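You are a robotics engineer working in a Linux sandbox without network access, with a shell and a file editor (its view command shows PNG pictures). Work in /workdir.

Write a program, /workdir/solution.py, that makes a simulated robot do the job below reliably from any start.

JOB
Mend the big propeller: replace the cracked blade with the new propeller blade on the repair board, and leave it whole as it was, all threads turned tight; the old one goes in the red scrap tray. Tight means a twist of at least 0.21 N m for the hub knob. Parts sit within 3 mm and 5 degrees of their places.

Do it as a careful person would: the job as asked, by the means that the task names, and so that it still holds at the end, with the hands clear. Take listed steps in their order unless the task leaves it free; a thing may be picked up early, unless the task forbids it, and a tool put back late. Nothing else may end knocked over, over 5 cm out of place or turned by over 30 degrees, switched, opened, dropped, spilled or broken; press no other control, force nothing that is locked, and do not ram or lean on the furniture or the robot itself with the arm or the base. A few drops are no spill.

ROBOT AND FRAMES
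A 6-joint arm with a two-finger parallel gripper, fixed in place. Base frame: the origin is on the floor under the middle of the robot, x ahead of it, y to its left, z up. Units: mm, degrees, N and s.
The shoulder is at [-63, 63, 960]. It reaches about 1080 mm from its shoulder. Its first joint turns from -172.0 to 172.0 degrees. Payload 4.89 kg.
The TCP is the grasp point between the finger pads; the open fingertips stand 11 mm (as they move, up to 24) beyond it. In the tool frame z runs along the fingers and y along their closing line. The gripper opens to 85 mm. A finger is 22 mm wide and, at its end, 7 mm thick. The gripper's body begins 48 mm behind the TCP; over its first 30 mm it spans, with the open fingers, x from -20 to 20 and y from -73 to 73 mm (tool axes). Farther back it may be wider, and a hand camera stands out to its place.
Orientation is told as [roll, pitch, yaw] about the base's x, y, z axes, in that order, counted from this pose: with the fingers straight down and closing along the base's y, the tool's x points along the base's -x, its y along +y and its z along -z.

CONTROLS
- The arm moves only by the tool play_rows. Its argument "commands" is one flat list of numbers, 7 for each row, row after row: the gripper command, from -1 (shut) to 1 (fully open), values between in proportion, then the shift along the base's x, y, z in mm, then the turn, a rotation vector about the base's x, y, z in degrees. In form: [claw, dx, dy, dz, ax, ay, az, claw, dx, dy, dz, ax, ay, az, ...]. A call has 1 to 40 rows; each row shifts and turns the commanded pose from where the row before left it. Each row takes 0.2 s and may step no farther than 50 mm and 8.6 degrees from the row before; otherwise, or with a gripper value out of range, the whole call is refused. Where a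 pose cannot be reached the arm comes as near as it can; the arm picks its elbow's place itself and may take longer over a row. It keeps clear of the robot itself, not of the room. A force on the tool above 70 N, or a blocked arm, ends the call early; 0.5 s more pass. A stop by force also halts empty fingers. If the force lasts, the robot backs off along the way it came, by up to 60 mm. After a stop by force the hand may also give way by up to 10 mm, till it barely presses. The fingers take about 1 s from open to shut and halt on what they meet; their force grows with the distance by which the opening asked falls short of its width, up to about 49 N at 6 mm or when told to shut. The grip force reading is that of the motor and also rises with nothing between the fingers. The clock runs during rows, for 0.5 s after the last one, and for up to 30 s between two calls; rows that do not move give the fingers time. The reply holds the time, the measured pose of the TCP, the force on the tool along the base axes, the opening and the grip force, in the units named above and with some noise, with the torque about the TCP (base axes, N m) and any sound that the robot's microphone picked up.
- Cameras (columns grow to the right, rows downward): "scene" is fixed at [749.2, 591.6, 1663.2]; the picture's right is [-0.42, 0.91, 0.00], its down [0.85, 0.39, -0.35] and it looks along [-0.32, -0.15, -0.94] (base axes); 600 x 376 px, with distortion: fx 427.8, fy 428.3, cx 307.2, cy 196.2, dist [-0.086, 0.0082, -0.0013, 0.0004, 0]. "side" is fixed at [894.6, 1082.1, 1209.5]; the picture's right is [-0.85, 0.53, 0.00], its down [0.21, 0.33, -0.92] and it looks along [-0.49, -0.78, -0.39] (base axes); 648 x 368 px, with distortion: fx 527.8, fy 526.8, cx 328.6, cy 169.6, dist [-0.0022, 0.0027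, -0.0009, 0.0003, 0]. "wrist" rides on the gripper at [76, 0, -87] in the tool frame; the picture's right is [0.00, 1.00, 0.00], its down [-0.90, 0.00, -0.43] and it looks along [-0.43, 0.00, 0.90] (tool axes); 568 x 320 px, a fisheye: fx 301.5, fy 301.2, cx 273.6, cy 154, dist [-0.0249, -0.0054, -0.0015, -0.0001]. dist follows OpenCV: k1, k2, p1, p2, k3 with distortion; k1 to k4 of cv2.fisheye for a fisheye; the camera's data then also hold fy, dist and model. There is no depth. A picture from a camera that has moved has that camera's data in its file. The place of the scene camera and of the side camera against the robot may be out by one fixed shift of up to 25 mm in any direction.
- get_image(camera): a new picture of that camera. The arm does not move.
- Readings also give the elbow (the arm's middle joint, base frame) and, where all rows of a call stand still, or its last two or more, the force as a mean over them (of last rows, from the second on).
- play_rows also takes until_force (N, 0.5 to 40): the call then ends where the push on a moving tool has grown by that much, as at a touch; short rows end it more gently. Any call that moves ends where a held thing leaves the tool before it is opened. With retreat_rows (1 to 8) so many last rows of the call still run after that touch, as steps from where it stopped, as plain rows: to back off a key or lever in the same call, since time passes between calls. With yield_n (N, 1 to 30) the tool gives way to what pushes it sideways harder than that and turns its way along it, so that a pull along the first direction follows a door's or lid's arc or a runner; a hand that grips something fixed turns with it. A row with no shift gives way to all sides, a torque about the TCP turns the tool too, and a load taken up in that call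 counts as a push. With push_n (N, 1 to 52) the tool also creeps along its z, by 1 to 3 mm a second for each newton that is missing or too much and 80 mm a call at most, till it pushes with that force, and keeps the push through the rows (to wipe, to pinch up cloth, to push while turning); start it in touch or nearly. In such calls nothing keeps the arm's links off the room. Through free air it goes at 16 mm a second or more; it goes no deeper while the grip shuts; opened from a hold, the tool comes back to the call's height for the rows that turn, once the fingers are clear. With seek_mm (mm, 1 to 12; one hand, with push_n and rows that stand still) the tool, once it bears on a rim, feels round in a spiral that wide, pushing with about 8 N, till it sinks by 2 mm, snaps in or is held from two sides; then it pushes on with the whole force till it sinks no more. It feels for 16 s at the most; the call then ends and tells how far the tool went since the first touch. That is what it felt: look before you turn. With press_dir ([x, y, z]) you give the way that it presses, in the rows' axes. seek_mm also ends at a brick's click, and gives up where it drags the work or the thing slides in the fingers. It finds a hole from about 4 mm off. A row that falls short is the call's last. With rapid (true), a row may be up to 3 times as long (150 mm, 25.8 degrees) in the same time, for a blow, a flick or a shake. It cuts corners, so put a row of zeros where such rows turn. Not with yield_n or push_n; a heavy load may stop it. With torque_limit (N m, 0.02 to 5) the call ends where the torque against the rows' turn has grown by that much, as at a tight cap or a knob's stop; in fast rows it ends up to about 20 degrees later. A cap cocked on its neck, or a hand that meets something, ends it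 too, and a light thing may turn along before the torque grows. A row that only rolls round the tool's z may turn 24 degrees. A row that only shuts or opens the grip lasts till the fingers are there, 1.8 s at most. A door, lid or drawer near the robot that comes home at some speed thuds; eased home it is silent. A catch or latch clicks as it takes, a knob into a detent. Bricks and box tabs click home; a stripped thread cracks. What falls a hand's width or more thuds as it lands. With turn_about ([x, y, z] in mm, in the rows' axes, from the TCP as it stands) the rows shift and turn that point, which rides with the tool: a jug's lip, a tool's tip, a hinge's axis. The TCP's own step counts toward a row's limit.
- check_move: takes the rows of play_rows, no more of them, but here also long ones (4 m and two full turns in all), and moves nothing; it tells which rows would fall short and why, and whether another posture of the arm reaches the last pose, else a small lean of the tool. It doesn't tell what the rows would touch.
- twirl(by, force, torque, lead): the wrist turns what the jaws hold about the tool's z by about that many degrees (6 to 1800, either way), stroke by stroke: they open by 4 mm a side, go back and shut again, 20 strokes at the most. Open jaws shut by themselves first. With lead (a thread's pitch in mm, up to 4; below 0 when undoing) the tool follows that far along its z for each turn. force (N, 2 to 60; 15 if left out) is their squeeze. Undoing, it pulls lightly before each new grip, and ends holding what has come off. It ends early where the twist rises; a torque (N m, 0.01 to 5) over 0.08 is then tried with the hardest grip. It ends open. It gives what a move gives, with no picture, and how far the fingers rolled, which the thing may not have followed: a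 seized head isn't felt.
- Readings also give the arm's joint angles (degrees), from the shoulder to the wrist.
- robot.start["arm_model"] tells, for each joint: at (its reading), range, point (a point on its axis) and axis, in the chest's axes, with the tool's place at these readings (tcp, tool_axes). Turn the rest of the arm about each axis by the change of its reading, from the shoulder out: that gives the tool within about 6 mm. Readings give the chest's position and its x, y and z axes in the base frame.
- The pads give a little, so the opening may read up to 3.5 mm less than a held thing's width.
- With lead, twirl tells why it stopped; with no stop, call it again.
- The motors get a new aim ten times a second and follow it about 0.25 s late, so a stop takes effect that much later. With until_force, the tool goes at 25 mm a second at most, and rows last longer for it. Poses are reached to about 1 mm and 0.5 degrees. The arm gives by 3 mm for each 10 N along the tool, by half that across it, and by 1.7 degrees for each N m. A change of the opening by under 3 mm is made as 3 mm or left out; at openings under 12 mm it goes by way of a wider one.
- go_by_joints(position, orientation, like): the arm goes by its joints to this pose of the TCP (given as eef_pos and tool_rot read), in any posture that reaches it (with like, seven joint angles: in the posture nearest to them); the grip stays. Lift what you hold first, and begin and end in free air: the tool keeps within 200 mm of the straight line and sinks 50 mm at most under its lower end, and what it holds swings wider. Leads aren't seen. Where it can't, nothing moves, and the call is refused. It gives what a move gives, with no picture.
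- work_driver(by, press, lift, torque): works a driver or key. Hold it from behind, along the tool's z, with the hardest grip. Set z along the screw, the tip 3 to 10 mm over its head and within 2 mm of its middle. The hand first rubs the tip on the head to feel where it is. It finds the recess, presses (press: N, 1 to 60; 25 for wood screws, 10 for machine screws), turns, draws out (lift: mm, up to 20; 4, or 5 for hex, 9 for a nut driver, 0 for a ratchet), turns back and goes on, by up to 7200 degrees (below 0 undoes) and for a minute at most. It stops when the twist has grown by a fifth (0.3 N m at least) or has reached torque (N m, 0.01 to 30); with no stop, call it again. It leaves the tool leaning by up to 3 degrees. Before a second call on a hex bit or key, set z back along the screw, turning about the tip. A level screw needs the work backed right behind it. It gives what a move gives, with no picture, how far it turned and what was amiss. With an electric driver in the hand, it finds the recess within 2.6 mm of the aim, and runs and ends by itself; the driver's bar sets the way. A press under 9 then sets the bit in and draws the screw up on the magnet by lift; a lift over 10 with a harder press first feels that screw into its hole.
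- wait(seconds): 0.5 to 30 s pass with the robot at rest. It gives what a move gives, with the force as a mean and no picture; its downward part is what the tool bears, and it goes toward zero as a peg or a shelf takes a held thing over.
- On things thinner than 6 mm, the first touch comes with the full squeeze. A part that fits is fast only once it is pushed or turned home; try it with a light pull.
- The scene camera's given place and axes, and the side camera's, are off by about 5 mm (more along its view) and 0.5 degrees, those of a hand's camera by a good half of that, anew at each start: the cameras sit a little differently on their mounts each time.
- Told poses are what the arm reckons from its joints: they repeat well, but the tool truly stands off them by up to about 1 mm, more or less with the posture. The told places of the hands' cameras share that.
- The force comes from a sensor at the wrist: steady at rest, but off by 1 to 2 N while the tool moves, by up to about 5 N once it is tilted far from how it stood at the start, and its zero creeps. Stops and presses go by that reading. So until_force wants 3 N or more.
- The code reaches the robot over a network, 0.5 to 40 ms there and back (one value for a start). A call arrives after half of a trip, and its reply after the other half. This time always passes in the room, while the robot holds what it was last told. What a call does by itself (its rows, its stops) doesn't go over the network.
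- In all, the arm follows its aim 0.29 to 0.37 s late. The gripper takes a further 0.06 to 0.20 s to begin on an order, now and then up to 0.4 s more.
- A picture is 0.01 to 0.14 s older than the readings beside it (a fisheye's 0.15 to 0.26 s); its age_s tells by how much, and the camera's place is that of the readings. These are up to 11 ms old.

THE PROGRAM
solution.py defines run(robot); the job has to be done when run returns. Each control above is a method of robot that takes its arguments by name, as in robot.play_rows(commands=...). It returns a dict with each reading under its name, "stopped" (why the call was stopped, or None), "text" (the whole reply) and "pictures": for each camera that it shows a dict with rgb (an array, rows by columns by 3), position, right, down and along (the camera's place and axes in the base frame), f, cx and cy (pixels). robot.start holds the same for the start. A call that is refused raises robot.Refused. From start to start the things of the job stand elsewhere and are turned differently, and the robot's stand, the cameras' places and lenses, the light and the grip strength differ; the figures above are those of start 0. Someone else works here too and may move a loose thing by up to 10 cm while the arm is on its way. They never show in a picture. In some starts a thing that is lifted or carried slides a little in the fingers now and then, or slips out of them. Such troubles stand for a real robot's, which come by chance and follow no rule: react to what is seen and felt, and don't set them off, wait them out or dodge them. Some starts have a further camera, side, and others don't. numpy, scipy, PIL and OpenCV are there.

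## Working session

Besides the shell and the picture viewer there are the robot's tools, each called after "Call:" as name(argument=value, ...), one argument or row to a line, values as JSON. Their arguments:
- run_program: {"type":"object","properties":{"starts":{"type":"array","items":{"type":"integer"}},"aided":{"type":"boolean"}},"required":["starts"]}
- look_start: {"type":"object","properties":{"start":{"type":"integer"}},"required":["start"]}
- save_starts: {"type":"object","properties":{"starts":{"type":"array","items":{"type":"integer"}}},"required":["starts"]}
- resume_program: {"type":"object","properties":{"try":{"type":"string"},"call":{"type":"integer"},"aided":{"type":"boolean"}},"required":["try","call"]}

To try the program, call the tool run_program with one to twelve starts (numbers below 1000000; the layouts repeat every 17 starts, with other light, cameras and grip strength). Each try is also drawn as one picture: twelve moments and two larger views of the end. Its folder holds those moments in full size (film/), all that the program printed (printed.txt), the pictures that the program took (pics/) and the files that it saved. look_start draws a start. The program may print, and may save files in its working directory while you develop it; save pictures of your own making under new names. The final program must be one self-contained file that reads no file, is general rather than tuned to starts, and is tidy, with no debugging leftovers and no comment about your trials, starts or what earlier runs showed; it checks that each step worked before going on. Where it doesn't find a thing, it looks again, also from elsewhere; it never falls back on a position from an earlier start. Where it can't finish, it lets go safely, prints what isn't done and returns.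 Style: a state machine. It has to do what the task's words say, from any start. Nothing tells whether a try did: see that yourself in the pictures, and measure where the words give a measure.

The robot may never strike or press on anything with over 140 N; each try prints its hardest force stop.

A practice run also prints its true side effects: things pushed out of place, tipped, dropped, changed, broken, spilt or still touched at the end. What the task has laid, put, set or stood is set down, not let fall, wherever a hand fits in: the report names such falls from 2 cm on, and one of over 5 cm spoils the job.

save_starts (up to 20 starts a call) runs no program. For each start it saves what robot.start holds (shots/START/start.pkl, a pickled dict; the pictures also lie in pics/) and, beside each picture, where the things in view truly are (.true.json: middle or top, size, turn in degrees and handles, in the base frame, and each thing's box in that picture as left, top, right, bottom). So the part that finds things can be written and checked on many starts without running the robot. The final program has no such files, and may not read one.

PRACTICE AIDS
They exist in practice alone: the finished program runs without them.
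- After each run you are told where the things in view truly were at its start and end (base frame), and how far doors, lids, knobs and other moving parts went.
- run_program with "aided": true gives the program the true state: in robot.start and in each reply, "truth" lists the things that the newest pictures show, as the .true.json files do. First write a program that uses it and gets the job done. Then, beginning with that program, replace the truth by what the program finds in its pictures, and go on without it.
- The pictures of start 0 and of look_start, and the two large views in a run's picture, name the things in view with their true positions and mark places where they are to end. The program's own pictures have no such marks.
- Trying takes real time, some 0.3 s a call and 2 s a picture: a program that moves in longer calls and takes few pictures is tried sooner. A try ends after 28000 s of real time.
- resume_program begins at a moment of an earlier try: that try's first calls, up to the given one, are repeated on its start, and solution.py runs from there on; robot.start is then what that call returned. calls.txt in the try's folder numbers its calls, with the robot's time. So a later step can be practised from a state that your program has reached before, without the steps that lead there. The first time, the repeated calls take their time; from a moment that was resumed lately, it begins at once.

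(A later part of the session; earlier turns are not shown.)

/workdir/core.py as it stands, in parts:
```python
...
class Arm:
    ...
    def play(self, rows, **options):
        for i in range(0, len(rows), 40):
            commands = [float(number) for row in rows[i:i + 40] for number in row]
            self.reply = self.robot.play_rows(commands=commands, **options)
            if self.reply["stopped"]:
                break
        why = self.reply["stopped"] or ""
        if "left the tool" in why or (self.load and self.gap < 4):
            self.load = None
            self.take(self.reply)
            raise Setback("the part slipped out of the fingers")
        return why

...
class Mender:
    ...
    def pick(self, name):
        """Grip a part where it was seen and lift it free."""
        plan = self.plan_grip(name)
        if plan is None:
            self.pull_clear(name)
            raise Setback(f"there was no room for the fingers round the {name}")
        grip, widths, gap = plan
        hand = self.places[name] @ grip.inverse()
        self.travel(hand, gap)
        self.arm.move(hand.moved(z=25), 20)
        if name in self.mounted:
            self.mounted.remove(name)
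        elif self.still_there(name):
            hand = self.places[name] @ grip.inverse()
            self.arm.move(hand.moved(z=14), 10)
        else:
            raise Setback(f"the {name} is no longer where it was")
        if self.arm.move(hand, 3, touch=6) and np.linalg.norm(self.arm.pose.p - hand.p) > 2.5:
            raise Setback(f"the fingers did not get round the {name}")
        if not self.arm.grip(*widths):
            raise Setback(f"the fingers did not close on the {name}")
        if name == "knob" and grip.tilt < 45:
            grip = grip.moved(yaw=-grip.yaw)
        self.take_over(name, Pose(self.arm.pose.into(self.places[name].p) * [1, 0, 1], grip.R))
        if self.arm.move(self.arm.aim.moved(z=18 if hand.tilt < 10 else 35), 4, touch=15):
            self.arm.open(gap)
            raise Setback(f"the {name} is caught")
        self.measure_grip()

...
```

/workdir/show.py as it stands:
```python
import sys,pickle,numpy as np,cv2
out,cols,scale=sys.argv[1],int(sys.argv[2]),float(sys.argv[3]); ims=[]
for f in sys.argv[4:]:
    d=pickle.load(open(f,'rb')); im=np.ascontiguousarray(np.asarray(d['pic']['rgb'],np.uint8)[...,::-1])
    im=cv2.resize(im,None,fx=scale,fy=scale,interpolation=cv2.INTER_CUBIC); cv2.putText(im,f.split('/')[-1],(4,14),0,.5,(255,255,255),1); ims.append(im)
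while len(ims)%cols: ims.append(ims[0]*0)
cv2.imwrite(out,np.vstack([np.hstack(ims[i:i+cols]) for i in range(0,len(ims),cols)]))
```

Call:
run_program(
  starts=[28,29,30,31,32,33,34,35],
  aided=true,
)

```text
start 28: the program ran to its end; ended at 1456 s after 1040 calls; force stops 0; side effects: none; picture: runs/018_start28/film.png
truly, at the start (base frame, mm): propeller blade middle [634.0, 532.0, 812.0], turned 135.0 degrees; propeller blade middle [496.0, 500.0, 778.0], turned -45.0 degrees; hub yoke middle [703.0, 463.0, 820.0], turned -45.0 degrees; hub knob middle [703.0, 463.0, 832.0], turned -45.0 degrees; cracked blade middle [772.0, 395.0, 812.0], turned -45.0 degrees; scrap top [746.0, 251.0, 766.0], turned -45.0 degrees; red scrap tray middle [746.0, 251.0, 775.0], turned -45.0 degrees
truly, at the end (base frame, mm): propeller blade middle [635.0, 533.0, 812.0], turned 134.0 degrees; propeller blade middle [711.0, 375.0, 768.0], turned -36.0 degrees; hub yoke middle [629.0, 410.0, 766.0], turned -45.0 degrees; hub knob middle [627.0, 345.0, 769.0], turned 135.0 degrees; cracked blade middle [746.0, 249.0, 772.0], turned -45.0 degrees; scrap top [746.0, 251.0, 766.0], turned -45.0 degrees; repair board middle [661.0, 421.0, 767.0], turned -45.0 degrees; propeller stand middle [703.0, 463.0, 797.0], turned -45.0 degrees; red scrap tray middle [746.0, 251.0, 775.0], turned -45.0 degrees; lock nut middle [786.0, 637.0, 877.0], turned -45.0 degrees; aisle side small motor middle [786.0, 637.0, 857.0], turned to 0.0 degrees (shut 0.0, open 360.0); aisle side propeller middle [771.0, 644.0, 870.0], turned -45.0 degrees; outer propeller middle [983.0, 569.0, 870.0], turned -45.0 degrees; outer small motor middle [983.0, 585.0, 857.0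], turned to -0.0 degrees (shut 0.0, open 360.0); flight pack middle [1020.0, 268.0, 768.0], turned -52.0 degrees; phone middle [747.0, 781.0, 828.0], turned -48.0 degrees
truly, parts that move: aisle side small motor turns from 0 (shut) to 360 (open) degrees: 0 at the start, 0 to 0 on the way, 0 at the end; outer small motor turns from 0 (shut) to 360 (open) degrees: -0 at the start, -0 to -0 on the way, -0 at the end; battery strap turns from 0 (shut) to 150 (open) degrees: -0 at the start, -0 to -0 on the way, -0 at the end; phone stand turns from 0 (shut) to 44 (open) degrees: 44 at the start, 44 to 44 on the way, 44 at the end; receiver channel button slides from 0 (shut) to 1 (open) mm: -0 at the start, -0 to -0 on the way, -0 at the end; phone power button slides from 0 (shut) to 1 (open) mm: -0 at the start, -0 to -0 on the way, -0 at the end; aisle side heavy motor turns from 0 (shut) to 360 (open) degrees: 0 at the start, 0 to 0 on the way, 0 at the end; receiver record button slides from 0 (shut) to 1 (open) mm: -0 at the start, -0 to -0 on the way, -0 at the end

start 29: the program ran to its end; ended at 1018 s after 738 calls; force stops 0; side effects: none; picture: runs/018_start29/film.png
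truly, at the start (base frame, mm): propeller blade middle [634.0, 674.0, 812.0], turned 135.0 degrees; propeller blade middle [496.0, 642.0, 778.0], turned -45.0 degrees; hub yoke middle [703.0, 605.0, 820.0], turned -45.0 degrees; hub knob middle [703.0, 605.0, 832.0], turned -45.0 degrees; cracked blade middle [772.0, 536.0, 812.0], turned -45.0 degrees; scrap top [746.0, 393.0, 766.0], turned -45.0 degrees
truly, at the end (base frame, mm): propeller blade middle [634.0, 674.0, 812.0], turned 135.0 degrees; propeller blade middle [770.0, 535.0, 812.0], turned -47.0 degrees; hub yoke middle [703.0, 605.0, 820.0], turned -45.0 degrees; hub knob middle [703.0, 605.0, 838.0], turned -45.0 degrees; cracked blade middle [747.0, 391.0, 768.0], turned -45.0 degrees; scrap top [746.0, 393.0, 766.0], turned -45.0 degrees; propeller stand middle [703.0, 605.0, 797.0], turned -45.0 degrees; repair board middle [661.0, 562.0, 767.0], turned -45.0 degrees; lock nut middle [786.0, 779.0, 877.0], turned -45.0 degrees; aisle side small motor middle [786.0, 779.0, 857.0], turned to 0.0 degrees (shut 0.0, open 360.0); aisle side propeller middle [771.0, 786.0, 870.0], turned -45.0 degrees; red scrap tray middle [746.0, 393.0, 775.0], turned -45.0 degrees; phone middle [746.0, 922.0, 828.0], turned -48.0 degrees; long-legged drone middle [917.0, 872.0, 828.0], turned -45.0 degrees; marker sheet middle [710.0, 940.0, 753.0], its own corners [[556.0, 1037.0, 753.0], [669.0, 763.0, 753.0], [863.0, 843.0, 753.0], [750.0, 1118.0, 754.0]], 100% lying open; desk mat middle [821.0, 923.0, 751.0], turned -43.0 degrees
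truly, parts that move: aisle side small motor turns from 0 (shut) to 360 (open) degrees: 0 at the start, 0 to 0 on the way, 0 at the end; outer small motor turns from 0 (shut) to 360 (open) degrees: -0 at the start, -0 to -0 on the way, -0 at the end; battery strap turns from 0 (shut) to 150 (open) degrees: -0 at the start, -0 to -0 on the way, -0 at the end; receiver channel button slides from 0 (shut) to 1 (open) mm: -0 at the start, -0 to -0 on the way, -0 at the end; inner whip aerial turns from 0 (shut) to 75 (open) degrees: -0 at the start, -0 to -0 on the way, -0 at the end; phone power button slides from 0 (shut) to 1 (open) mm: -0 at the start, -0 to -0 on the way, -0 at the end; aisle side heavy motor turns from 0 (shut) to 360 (open) degrees: 0 at the start, 0 to 0 on the way, 0 at the end; receiver record button slides from 0 (shut) to 1 (open) mm: -0 at the start, -0 to -0 on the way, -0 at the end

start 30: the program ran to its end; ended at 1116 s after 811 calls; force stops 1, the hardest at 70 N; side effects: none; picture: runs/018_start30/film.png
truly, at the start (base frame, mm): propeller blade middle [599.0, 567.0, 812.0], turned 135.0 degrees; propeller blade middle [461.0, 536.0, 778.0], turned -45.0 degrees; hub yoke middle [668.0, 499.0, 820.0], turned -45.0 degrees; hub knob middle [668.0, 499.0, 832.0], turned -45.0 degrees; cracked blade middle [737.0, 430.0, 812.0], turned -45.0 degrees; scrap top [711.0, 286.0, 766.0], turned -45.0 degrees
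truly, at the end (base frame, mm): propeller blade middle [600.0, 568.0, 812.0], turned 134.0 degrees; propeller blade middle [737.0, 429.0, 812.0], turned -45.0 degrees; hub yoke middle [668.0, 498.0, 820.0], turned -45.0 degrees; hub knob middle [668.0, 498.0, 838.0], turned -45.0 degrees; cracked blade middle [712.0, 310.0, 768.0], turned -45.0 degrees; scrap top [711.0, 286.0, 766.0], turned -45.0 degrees; propeller stand middle [668.0, 498.0, 797.0], turned -45.0 degrees; repair board middle [626.0, 456.0, 767.0], turned -45.0 degrees; aisle side small motor middle [751.0, 672.0, 857.0], turned to 0.0 degrees (shut 0.0, open 360.0); aisle side propeller middle [736.0, 679.0, 870.0], turned -45.0 degrees; red scrap tray middle [711.0, 286.0, 775.0], turned -45.0 degrees; lock nut middle [948.0, 620.0, 877.0], turned -45.0 degrees; outer propeller middle [948.0, 604.0, 870.0], turned -45.0 degrees; outer small motor middle [948.0, 620.0, 857.0], turned to -0.0 degrees (shut 0.0, open 360.0); phone middle [711.0, 816.0, 828.0], turned -48.0 degrees; cream flight battery middle [830.0, 773.0, 881.0], turned -45.0 degrees
truly, parts that move: aisle side small motor turns from 0 (shut) to 360 (open) degrees: 0 at the start, 0 to 0 on the way, 0 at the end; outer small motor turns from 0 (shut) to 360 (open) degrees: -0 at the start, -0 to -0 on the way, -0 at the end; battery strap turns from 0 (shut) to 150 (open) degrees: -0 at the start, -0 to -0 on the way, -0 at the end; phone stand turns from 0 (shut) to 44 (open) degrees: 44 at the start, 44 to 44 on the way, 44 at the end; receiver band button slides from 0 (shut) to 1 (open) mm: -0 at the start, -0 to -0 on the way, -0 at the end; receiver channel button slides from 0 (shut) to 1 (open) mm: -0 at the start, -0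 to -0 on the way, -0 at the end; phone power button slides from 0 (shut) to 1 (open) mm: -0 at the start, -0 to -0 on the way, -0 at the end; aisle side heavy motor turns from 0 (shut) to 360 (open) degrees: 0 at the start, 0 to 0 on the way, 0 at the end

start 31: the program ran to its end; ended at 1011 s after 723 calls; force stops 0; side effects: none; picture: runs/018_start31/film.png
truly, at the start (base frame, mm): propeller blade middle [635.0, 674.0, 812.0], turned 135.0 degrees; propeller blade middle [497.0, 642.0, 778.0], turned -45.0 degrees; hub yoke middle [704.0, 605.0, 820.0], turned -45.0 degrees; hub knob middle [704.0, 605.0, 832.0], turned -45.0 degrees; cracked blade middle [773.0, 536.0, 812.0], turned -45.0 degrees; scrap top [746.0, 392.0, 766.0], turned -45.0 degrees; repair board middle [661.0, 562.0, 767.0], turned -45.0 degrees; red scrap tray middle [746.0, 392.0, 775.0], turned -45.0 degrees; propeller stand middle [704.0, 605.0, 797.0], turned -45.0 degrees
truly, at the end (base frame, mm): propeller blade middle [635.0, 674.0, 812.0], turned 134.0 degrees; propeller blade middle [772.0, 534.0, 812.0], turned -46.0 degrees; hub yoke middle [703.0, 604.0, 820.0], turned -45.0 degrees; hub knob middle [703.0, 604.0, 838.0], turned -45.0 degrees; cracked blade middle [748.0, 393.0, 768.0], turned -42.0 degrees; scrap top [746.0, 392.0, 766.0], turned -45.0 degrees; propeller stand middle [703.0, 604.0, 797.0], turned -45.0 degrees; repair board middle [661.0, 562.0, 767.0], turned -45.0 degrees; lock nut middle [787.0, 778.0, 877.0], turned -45.0 degrees; aisle side small motor middle [787.0, 778.0, 857.0], turned to 0.0 degrees (shut 0.0, open 360.0); aisle side propeller middle [771.0, 785.0, 870.0], turned -45.0 degrees; red scrap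 tray middle [746.0, 392.0, 775.0], turned -45.0 degrees; lock nut middle [984.0, 726.0, 877.0], turned -45.0 degrees; outer propeller middle [983.0, 710.0, 870.0], turned -45.0 degrees; outer small motor middle [984.0, 726.0, 857.0], turned to -0.0 degrees (shut 0.0, open 360.0); phone middle [747.0, 922.0, 828.0], turned -48.0 degrees
truly, parts that move: aisle side small motor turns from 0 (shut) to 360 (open) degrees: 0 at the start, 0 to 0 on the way, 0 at the end; outer small motor turns from 0 (shut) to 360 (open) degrees: -0 at the start, -0 to -0 on the way, -0 at the end; battery strap turns from 0 (shut) to 150 (open) degrees: -0 at the start, -0 to -0 on the way, -0 at the end; receiver power button slides from 0 (shut) to 1 (open) mm: -0 at the start, -0 to -0 on the way, -0 at the end; receiver search button slides from 0 (shut) to 1 (open) mm: -0 at the start, -0 to -0 on the way, -0 at the end; receiver band button slides from 0 (shut) to 1 (open) mm: -0 at the start, -0 to -0 on the way, -0 at the end; phone power button slides from 0 (shut) to 1 (open) mm: -0 at the start, -0 to -0 on the way, -0 at the end; inner whip aerial turns from 0 (shut) to 75 (open) degrees: -0 at the start, -0 to -0 on the way, -0 at the end

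start 32: the program ran to its end; ended at 1612 s after 1152 calls; force stops 0; side effects: none; picture: runs/018_start32/film.png
truly, at the start (base frame, mm): propeller blade middle [599.0, 568.0, 812.0], turned 135.0 degrees; propeller blade middle [461.0, 536.0, 778.0], turned -45.0 degrees; hub yoke middle [668.0, 499.0, 820.0], turned -45.0 degrees; hub knob middle [668.0, 499.0, 832.0], turned -45.0 degrees; cracked blade middle [737.0, 430.0, 812.0], turned -45.0 degrees; scrap top [711.0, 287.0, 766.0], turned -45.0 degrees
truly, at the end (base frame, mm): propeller blade middle [600.0, 568.0, 812.0], turned 134.0 degrees; propeller blade middle [674.0, 410.0, 768.0], turned -38.0 degrees; hub yoke middle [593.0, 446.0, 766.0], turned -44.0 degrees; hub knob middle [590.0, 379.0, 769.0], turned 135.0 degrees; cracked blade middle [711.0, 286.0, 772.0], turned -45.0 degrees; scrap top [711.0, 287.0, 766.0], turned -45.0 degrees; repair board middle [626.0, 456.0, 767.0], turned -45.0 degrees; propeller stand middle [668.0, 499.0, 797.0], turned -45.0 degrees; red scrap tray middle [711.0, 287.0, 775.0], turned -45.0 degrees; lock nut middle [751.0, 673.0, 877.0], turned -45.0 degrees; aisle side small motor middle [751.0, 673.0, 857.0], turned to 0.0 degrees (shut 0.0, open 360.0); aisle side propeller middle [735.0, 680.0, 870.0], turned -45.0 degrees; outer propeller middle [948.0, 604.0, 870.0], turned -45.0 degrees; outer small motor middle [948.0, 620.0, 857.0], turned to -0.0 degrees (shut 0.0, open 360.0); flight pack middle [984.0, 303.0, 768.0], turned -52.0 degrees; phone middle [711.0, 816.0, 828.0], turned -48.0 degrees
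truly, parts that move: aisle side small motor turns from 0 (shut) to 360 (open) degrees: 0 at the start, 0 to 0 on the way, 0 at the end; battery strap turns from 0 (shut) to 150 (open) degrees: -0 at the start, -0 to -0 on the way, -0 at the end; outer small motor turns from 0 (shut) to 360 (open) degrees: -0 at the start, -0 to -0 on the way, -0 at the end; receiver search button slides from 0 (shut) to 1 (open) mm: -0 at the start, -0 to -0 on the way, -0 at the end; receiver band button slides from 0 (shut) to 1 (open) mm: -0 at the start, -0 to -0 on the way, -0 at the end; receiver channel button slides from 0 (shut) to 1 (open) mm: -0 at the start, -0 to -0 on the way, -0 at the end; phone power button slides from 0 (shut) to 1 (open) mm: -0 at the start, -0 to -0 on the way, -0 at the end; aisle side heavy motor turns from 0 (shut) to 360 (open) degrees: 0 at the start, 0 to 0 on the way, 0 at the end

start 33: the program ran to its end; ended at 1349 s after 968 calls; force stops 0; side effects: dr cracked was dropped, not set down; picture: runs/018_start33/film.png
truly, at the start (base frame, mm): propeller blade middle [599.0, 567.0, 812.0], turned 135.0 degrees; propeller blade middle [461.0, 536.0, 778.0], turned -45.0 degrees; hub yoke middle [668.0, 499.0, 820.0], turned -45.0 degrees; hub knob middle [668.0, 499.0, 832.0], turned -45.0 degrees; cracked blade middle [737.0, 430.0, 812.0], turned -45.0 degrees; scrap top [711.0, 286.0, 766.0], turned -45.0 degrees; red scrap tray middle [711.0, 286.0, 775.0], turned -45.0 degrees; repair board middle [626.0, 456.0, 767.0], turned -45.0 degrees
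truly, at the end (base frame, mm): propeller blade middle [600.0, 568.0, 812.0], turned 134.0 degrees; propeller blade middle [460.0, 535.0, 778.0], turned -46.0 degrees; hub yoke middle [594.0, 446.0, 766.0], turned -45.0 degrees; hub knob middle [591.0, 378.0, 769.0], turned 135.0 degrees; cracked blade middle [706.0, 398.0, 768.0], turned -51.0 degrees; scrap top [711.0, 286.0, 766.0], turned -45.0 degrees; repair board middle [626.0, 456.0, 767.0], turned -45.0 degrees; propeller stand middle [668.0, 499.0, 797.0], turned -45.0 degrees; red scrap tray middle [711.0, 286.0, 775.0], turned -45.0 degrees; lock nut middle [751.0, 672.0, 877.0], turned -45.0 degrees; aisle side small motor middle [751.0, 672.0, 857.0], turned to 0.0 degrees (shut 0.0, open 360.0); aisle side propeller middle [736.0, 679.0, 870.0], turned -45.0 degrees; lock nut middle [948.0, 620.0, 877.0], turned -45.0 degrees; outer propeller middle [948.0, 604.0, 870.0], turned -45.0 degrees; outer small motor middle [948.0, 620.0, 857.0], turned to -0.0 degrees (shut 0.0, open 360.0); flight pack middle [984.0, 303.0, 768.0], turned -52.0 degrees
truly, parts that move: aisle side small motor turns from 0 (shut) to 360 (open) degrees: 0 at the start, 0 to 0 on the way, 0 at the end; outer small motor turns from 0 (shut) to 360 (open) degrees: -0 at the start, -0 to -0 on the way, -0 at the end; battery strap turns from 0 (shut) to 150 (open) degrees: -0 at the start, -0 to -0 on the way, -0 at the end; receiver power button slides from 0 (shut) to 1 (open) mm: -0 at the start, -0 to -0 on the way, -0 at the end; receiver search button slides from 0 (shut) to 1 (open) mm: -0 at the start, -0 to -0 on the way, -0 at the end; receiver band button slides from 0 (shut) to 1 (open) mm: -0 at the start, -0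 to -0 on the way, -0 at the end; phone power button slides from 0 (shut) to 1 (open) mm: -0 at the start, -0 to -0 on the way, -0 at the end; receiver record button slides from 0 (shut) to 1 (open) mm: -0 at the start, -0 to -0 on the way, -0 at the end

start 34: the program ran to its end; ended at 1386 s after 992 calls; force stops 0; side effects: dr cracked was dropped, not set down; picture: runs/018_start34/film.png
truly, at the start (base frame, mm): propeller blade middle [564.0, 674.0, 812.0], turned 135.0 degrees; propeller blade middle [426.0, 642.0, 778.0], turned -45.0 degrees; hub yoke middle [633.0, 605.0, 820.0], turned -45.0 degrees; hub knob middle [633.0, 605.0, 832.0], turned -45.0 degrees; cracked blade middle [702.0, 536.0, 812.0], turned -45.0 degrees; scrap top [675.0, 393.0, 766.0], turned -45.0 degrees
truly, at the end (base frame, mm): propeller blade middle [564.0, 674.0, 812.0], turned 134.0 degrees; propeller blade middle [425.0, 641.0, 778.0], turned -46.0 degrees; hub yoke middle [558.0, 551.0, 766.0], turned -45.0 degrees; hub knob middle [555.0, 485.0, 769.0], turned 135.0 degrees; cracked blade middle [672.0, 496.0, 764.0], turned -52.0 degrees; scrap top [675.0, 393.0, 766.0], turned -45.0 degrees; repair board middle [590.0, 562.0, 767.0], turned -45.0 degrees; propeller stand middle [633.0, 605.0, 797.0], turned -45.0 degrees; red scrap tray middle [675.0, 393.0, 775.0], turned -45.0 degrees; aisle side small motor middle [715.0, 779.0, 857.0], turned to 0.0 degrees (shut 0.0, open 360.0); aisle side propeller middle [700.0, 786.0, 870.0], turned -45.0 degrees; outer propeller middle [912.0, 710.0, 870.0], turned -45.0 degrees; outer small motor middle [913.0, 726.0, 857.0], turned to -0.0 degrees (shut 0.0, open 360.0); flight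 pack middle [949.0, 409.0, 768.0], turned -52.0 degrees; phone middle [676.0, 922.0, 828.0], turned -48.0 degrees; cream flight battery middle [795.0, 880.0, 881.0], turned -45.0 degrees
truly, parts that move: aisle side small motor turns from 0 (shut) to 360 (open) degrees: 0 at the start, 0 to 0 on the way, 0 at the end; outer small motor turns from 0 (shut) to 360 (open) degrees: -0 at the start, -0 to -0 on the way, -0 at the end; battery strap turns from 0 (shut) to 150 (open) degrees: -0 at the start, -0 to -0 on the way, -0 at the end; receiver band button slides from 0 (shut) to 1 (open) mm: -0 at the start, -0 to -0 on the way, -0 at the end; receiver channel button slides from 0 (shut) to 1 (open) mm: -0 at the start, -0 to -0 on the way, -0 at the end; receiver record button slides from 0 (shut) to 1 (open) mm: -0 at the start, -0 to -0 on the way, -0 at the end; phone power button slides from 0 (shut) to 1 (open) mm: -0 at the start, -0 to -0 on the way, -0 at the end

start 35: the program ran to its end; ended at 1087 s after 773 calls; force stops 0; side effects: none; picture: runs/018_start35/film.png
truly, at the start (base frame, mm): propeller blade middle [670.0, 568.0, 812.0], turned 135.0 degrees; propeller blade middle [532.0, 536.0, 778.0], turned -45.0 degrees; hub yoke middle [739.0, 499.0, 820.0], turned -45.0 degrees; hub knob middle [739.0, 499.0, 832.0], turned -45.0 degrees; cracked blade middle [808.0, 430.0, 812.0], turned -45.0 degrees; scrap top [781.0, 287.0, 766.0], turned -45.0 degrees; red scrap tray middle [781.0, 287.0, 775.0], turned -45.0 degrees
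truly, at the end (base frame, mm): propeller blade middle [670.0, 567.0, 812.0], turned 135.0 degrees; propeller blade middle [806.0, 428.0, 812.0], turned -46.0 degrees; hub yoke middle [739.0, 498.0, 820.0], turned -46.0 degrees; hub knob middle [739.0, 498.0, 838.0], turned -45.0 degrees; cracked blade middle [785.0, 284.0, 768.0], turned -45.0 degrees; scrap top [781.0, 287.0, 766.0], turned -45.0 degrees; propeller stand middle [739.0, 498.0, 797.0], turned -45.0 degrees; repair board middle [696.0, 456.0, 767.0], turned -45.0 degrees; lock nut middle [822.0, 673.0, 877.0], turned -45.0 degrees; aisle side small motor middle [822.0, 673.0, 857.0], turned to 0.0 degrees (shut 0.0, open 360.0); aisle side propeller middle [806.0, 680.0, 870.0], turned -45.0 degrees; red scrap tray middle [781.0, 287.0, 775.0], turned -45.0 degrees; outer propeller middle [1019.0, 604.0, 870.0], turned -45.0 degrees; outer small motor middle [1019.0, 620.0, 857.0], turned to -0.0 degrees (shut 0.0, open 360.0); phone middle [782.0, 816.0, 828.0], turned -48.0 degrees; cream flight battery middle [901.0, 774.0, 881.0], turned -45.0 degrees
truly, parts that move: aisle side small motor turns from 0 (shut) to 360 (open) degrees: 0 at the start, 0 to 0 on the way, 0 at the end; outer small motor turns from 0 (shut) to 360 (open) degrees: -0 at the start, -0 to -0 on the way, -0 at the end; battery strap turns from 0 (shut) to 150 (open) degrees: -0 at the start, -0 to -0 on the way, -0 at the end; phone stand turns from 0 (shut) to 44 (open) degrees: 44 at the start, 44 to 44 on the way, 44 at the end; receiver search button slides from 0 (shut) to 1 (open) mm: -0 at the start, -0 to -0 on the way, -0 at the end; receiver band button slides from 0 (shut) to 1 (open) mm: -0 at the start,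 -0 to -0 on the way, -0 at the end; phone power button slides from 0 (shut) to 1 (open) mm: -0 at the start, -0 to -0 on the way, -0 at the end; aisle side heavy motor turns from 0 (shut) to 360 (open) degrees: 0 at the start, 0 to 0 on the way, 0 at the end
```

```bash
cd /workdir; python3 rep.py runs/018_* | sed 's/there was no room for the fingers round the/noroom/; s/the part slipped out of the fingers/slip/g; s/STOP stopped in row [0-9]*: the held thing left the tool; the//g' | cut -c1-260 | head -70
```

```text
018_start28:  !#508 SOUND thud
  #509 new>[92,-52,-51] y11 t28 !#533  c !fit_blade: slip
  #560 new>[102,-47,-51] y10 t1
  #617 new>[67,-54,-51] y10 t29 !fit_blade: noroom new b !Not done: the job stopped at 'fit blade'; this and all later
018_start29: 
  #460 cracked>[97,-1,-8] y0 t0
  #491 cracked>[110,-44,-50] y13 t176
  #516 cracked>[109,-45,-54] y11 t173 !#588 SOUND thud
  #589 new>[92,-54,-52] y12 t0 !The propeller is mended.
018_start30: 
  #461 cracked>[101,-50,-56] y3 t167
  #488 cracked>[164,-101,-52] y0 t167
  #529 new>[-4,-74,-48] y11 t29 !#552 STOP stopped in row 2: the force on the tool passed its li !fit_blade: the fingers did not close on the new blade !#575  c !fit_blade: slip
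  #633 new>[-135,-62,-52] y3 t0
  #662 new>[14,-58,-52] y11 t0 !The propeller is mended.
018_start31: 
  #463 cracked>[103,-49,-56] y4 t167
  #535 new>[-121,-109,-44] y2 t6
  #564 new>[-55,-91,-47] y6 t14
  #597 new>[-165,-63,-53] y0 t0 !The propeller is mended.
018_start32:  !#179  c !park_yoke: slip !#312  c !park_yoke: slip !#453 SOUND thud
  #454 cracked>[92,-51,-52] y11 t0
  #482 cracked>[82,-49,-50] y8 t1 !#509  c !scrap_blade: slip
  #538 cracked>[12,-61,-52] y6 t0
  #635 new>[-172,-122,-42] y0 t0
  #664 new>[66,-59,-49] y9 t32 !#687  c !fit_blade: slip !fit_blade: noroom new b !Not done: the job stopped at 'fit blade'; this and all later
018_start33: 
  #461 cracked>[98,-44,-53] y-5 t0 !scrap_blade: noroom cra !Not done: the job stopped at 'scrap blade'; this and all lat
018_start34: 
  #485 cracked>[106,-48,-57] y-2 t167 !scrap_blade: noroom cra !Not done: the job stopped at 'scrap blade'; this and all lat
018_start35:  !#460 SOUND thud
  #461 cracked>[100,-48,-57] y3 t167 !scrap_blade: the fingers did not get round the cracked blade
  #555 cracked>[-124,-54,-57] y-2 t167
  #610 cracked>[-165,-53,-57] y8 t167 !The propeller is mended.
```

```bash
cd /workdir && f(){ awk -v n="#$2 " 'index($0,n){f=1} f' runs/018_start$1/log.txt | grep -v "hub True\|== \|spot\|inspect tray\|PRINT" | sed 's/np.float64//g' | cut -c8-150 | head -$3; echo; }; f 33 461 14; f 34 485 12; f 28 617 12; f 30 529 8; sed -n '550,553p' runs/018_start30/calls.txt | cut -c1-200
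```

```text
#461 DROP cracked blade at [ 24. -47.  23.]
#475   inspect cracked blade True 0.73 0.7 [661.5 454.7 767.6|0.0 -0.0 -51.2] err [ 0.9  0.2 -0.4] yaw -51 tilt 0
#475   plan cracked blade None
#475   way [ 18. -30.   0.]
#480     touch at [661.9 456.0 800.0|15.0 -0.1 -44.9] goal z 780.9 [-0.3, 1.8, 1.8]
#482   pulled cracked blade [650.6 420.5 808.0|15.0 -0.1 -44.9]
#496   inspect cracked blade True 0.76 0.75 [661.2 454.8 767.9|-0.0 -0.0 -51.1] err [ 0.7  0.3 -0.1] yaw -51 tilt 0
#496   plan cracked blade None
#496   way [ 18. -30.   0.]
#501     touch at [660.8 456.2 799.9|14.9 0.0 -45.1] goal z 781.2 [-0.7, 1.1, 1.9]
#503   pulled cracked blade [649.2 420.3 807.5|15.0 0.0 -45.1]
#517   inspect cracked blade True 0.77 0.76 [661.3 454.7 768.2|-0.0 -0.0 -51.1] err [0.7 0.3 0.2] yaw -51 tilt 0
#517   plan cracked blade None
#517   way [ 18. -30.   0.]

#485 DROP cracked blade at [ 25. -47.  23.]
#499   inspect cracked blade True 0.84 0.14 [622.7 550.7 770.3|165.9 4.0 -46.9] err [-0.9  0.9  1.2] yaw -47 tilt 167
#499   plan cracked blade None
#499   way [ 10. -17.   0.]
#504     touch at [623.8 550.9 797.2|-0.2 0.0 -45.0] goal z 783.9 [0.0, 0.0, 0.7]
#506   pulled cracked blade [618.7 531.1 805.5|-0.2 0.0 -45.0]
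#520   inspect cracked blade True 0.86 0.14 [622.7 550.5 771.0|163.8 4.4 -46.8] err [-0.8  0.8  1.4] yaw -47 tilt 167
#520   plan cracked blade None
#520   way [ 10. -17.   0.]
#525     touch at [622.5 550.2 797.3|-0.1 -0.2 -45.2] goal z 784.9 [0.0, -0.4, 1.0]
#527   pulled cracked blade [618.5 530.5 805.3|0.0 -0.2 -45.2]
#541   inspect cracked blade True 0.88 0.15 [622.9 550.5 770.1|164.1 4.3 -46.9] err [-0.7  0.7  0.6] yaw -47 tilt 167

#617 DROP new blade at [ 25. -71. -10.]
#627   inspect new blade True 0.84 0.17 [652.9 417.4 772.1|-32.3 1.7 -34.8] err [ 0.4 -1.  -0.1] yaw -35 tilt 29
#631   plan new blade None
#631   way [50. -0. -0.]
#636     touch at [653.3 417.9 803.1|-0.2 0.0 -45.4] goal z 787.8 [-0.4, 0.1, 0.3]
#638   pulled new blade [688.5 382.4 811.1|-0.2 0.0 -45.4]
#648   inspect new blade True 0.79 0.15 [653.3 417.7 771.4|-31.5 1.5 -35.0] err [ 0.7 -0.9 -0.5] yaw -35 tilt 28
#652   plan new blade None
#652   way [50.  0.  0.]
#657     touch at [654.3 418.3 802.7|-0.1 -0.1 -45.0] goal z 787.1 [-0.9, 0.2, 0.4]
#659   pulled new blade [689.8 382.1 810.4|-0.1 -0.1 -45.0]
#669   inspect new blade True 0.81 0.14 [653.3 417.7 771.5|-29.1 1.4 -35.1] err [ 0.6 -1.  -0.2] yaw -35 tilt 25

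#529 DROP new blade at [-24. -80.  -9.]
#539   inspect new blade True 0.83 0.54 [553.7 486.4 775.9|-31.4 3.3 -33.7] err [ 0.9 -1.7 -0.3] yaw -34 tilt 29
#544   plan new blade ([-0.0 0.0 -21.4|-31.4 0.0 0.0], ((18.0), (19.533281661393513)), 36)
#549   there new blade True [0.59] [551.9 487.6 776.1|-31.4 3.3 -33.8] err [-1.  -0.7 -0.1] yaw -34 tilt 29
#552 STOP stopped in row 2: the force on the tool passed its limit at 70 N (the readings are from af [553.4, 487.5, 803.1]
#562   inspect new blade True 0.72 0.25 [550.9 484.7 773.3|-23.7 2.1 -25.3] err [ 0.4 -1.2 -1.4] yaw -25 tilt 23
#567   plan new blade ([0.0 0.0 -21.4|-23.7 0.0 0.0], ((18.0), (19.69750618608602)), 36)
#572   there new blade True [0.5] [551.4 484.6 773.2|-23.7 2.0 -25.4] err [ 0.8 -1.5 -1.4] yaw -25 tilt 23

550 785.5 s play_rows
551 787.1 s play_rows
552 788.7 s play_rows
553 790.6 s play_rows
```

```bash
cd /workdir && python3 show.py v/a.png 2 1 runs/018_start30/i539.pkl runs/018_start30/i549.pkl runs/018_start30/i562.pkl runs/018_start33/i471.pkl runs/018_start33/i475.pkl runs/018_start28/i627.pkl 2>&1 | tail -1; grep -A3 "#549 " runs/018_start30/log.txt | cut -c1-300 | head -5; awk '/#572 /{f=1} f' runs/018_start30/log.txt | head -12 | cut -c1-170
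```

```text
 784.4 #549   there new blade True [0.59] [551.9 487.6 776.1|-31.4 3.3 -33.8] err [-1.  -0.7 -0.1] yaw -34 tilt 29
 787.1 #552 STOP stopped in row 2: the force on the tool passed its limit at 70 N (the readings are from af [553.4, 487.5, 803.1]
 788.7 #552 PRINT fit_blade: the fingers did not close on the new blade
 792.2 #554 == fit_blade
 809.9 #572   there new blade True [0.5] [551.4 484.6 773.2|-23.7 2.0 -25.4] err [ 0.8 -1.5 -1.4] yaw -25 tilt 23
 812.6 #575 STOP stopped in row 3: the held thing left the tool; the commanded pose is now the measured one [554.8, 487.1, 803.1]
 814.5 #575 PRINT fit_blade: the part slipped out of the fingers
 817.8 #577 == fit_blade
 826.4 #585   inspect new blade True 0.72 0.27 [551.4 484.3 773.7|-25.6 2.3 -24.7] err [ 0.2 -1.  -1.2] yaw -25 tilt 23
 829.2 #589   hub True [0.87] [668.1 498.0 820.2|0.0 -0.0 -45.2]
 829.2 #590   plan new blade ([-0.0 0.0 -21.4|-25.6 0.0 0.0], (np.float64(18.0), np.float64(19.689991270334286)), 36)
 835.2 #595   there new blade True [0.54] [551.2 484.4 773.7|-25.6 2.3 -24.7] err [ 0.  -0.9 -1.2] yaw -25 tilt 23
 841.8 #599   grip new blade [] [-0.5 0.0 -22.4|-25.6 0.0 0.0] err [ 0.2 -1.4 16. ] yaw -25 tilt 23
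 841.8 #600   free [-237.1 -65.0 -51.5|-0.0 0.0 -0.0] hand [-236.7 -74.7 -31.3|25.6 0.0 -0.0]
 846.8 #602   grip new blade [] [-0.5 0.0 -22.4|-25.6 0.0 0.0] err [-94.4   1.5  -0.9] yaw 134 tilt 0
 850.7 #603     touch at [448.6 614.1 789.9|25.5 0.0 -45.4] goal z 772.9 [0.0, -0.6, -0.1]
```

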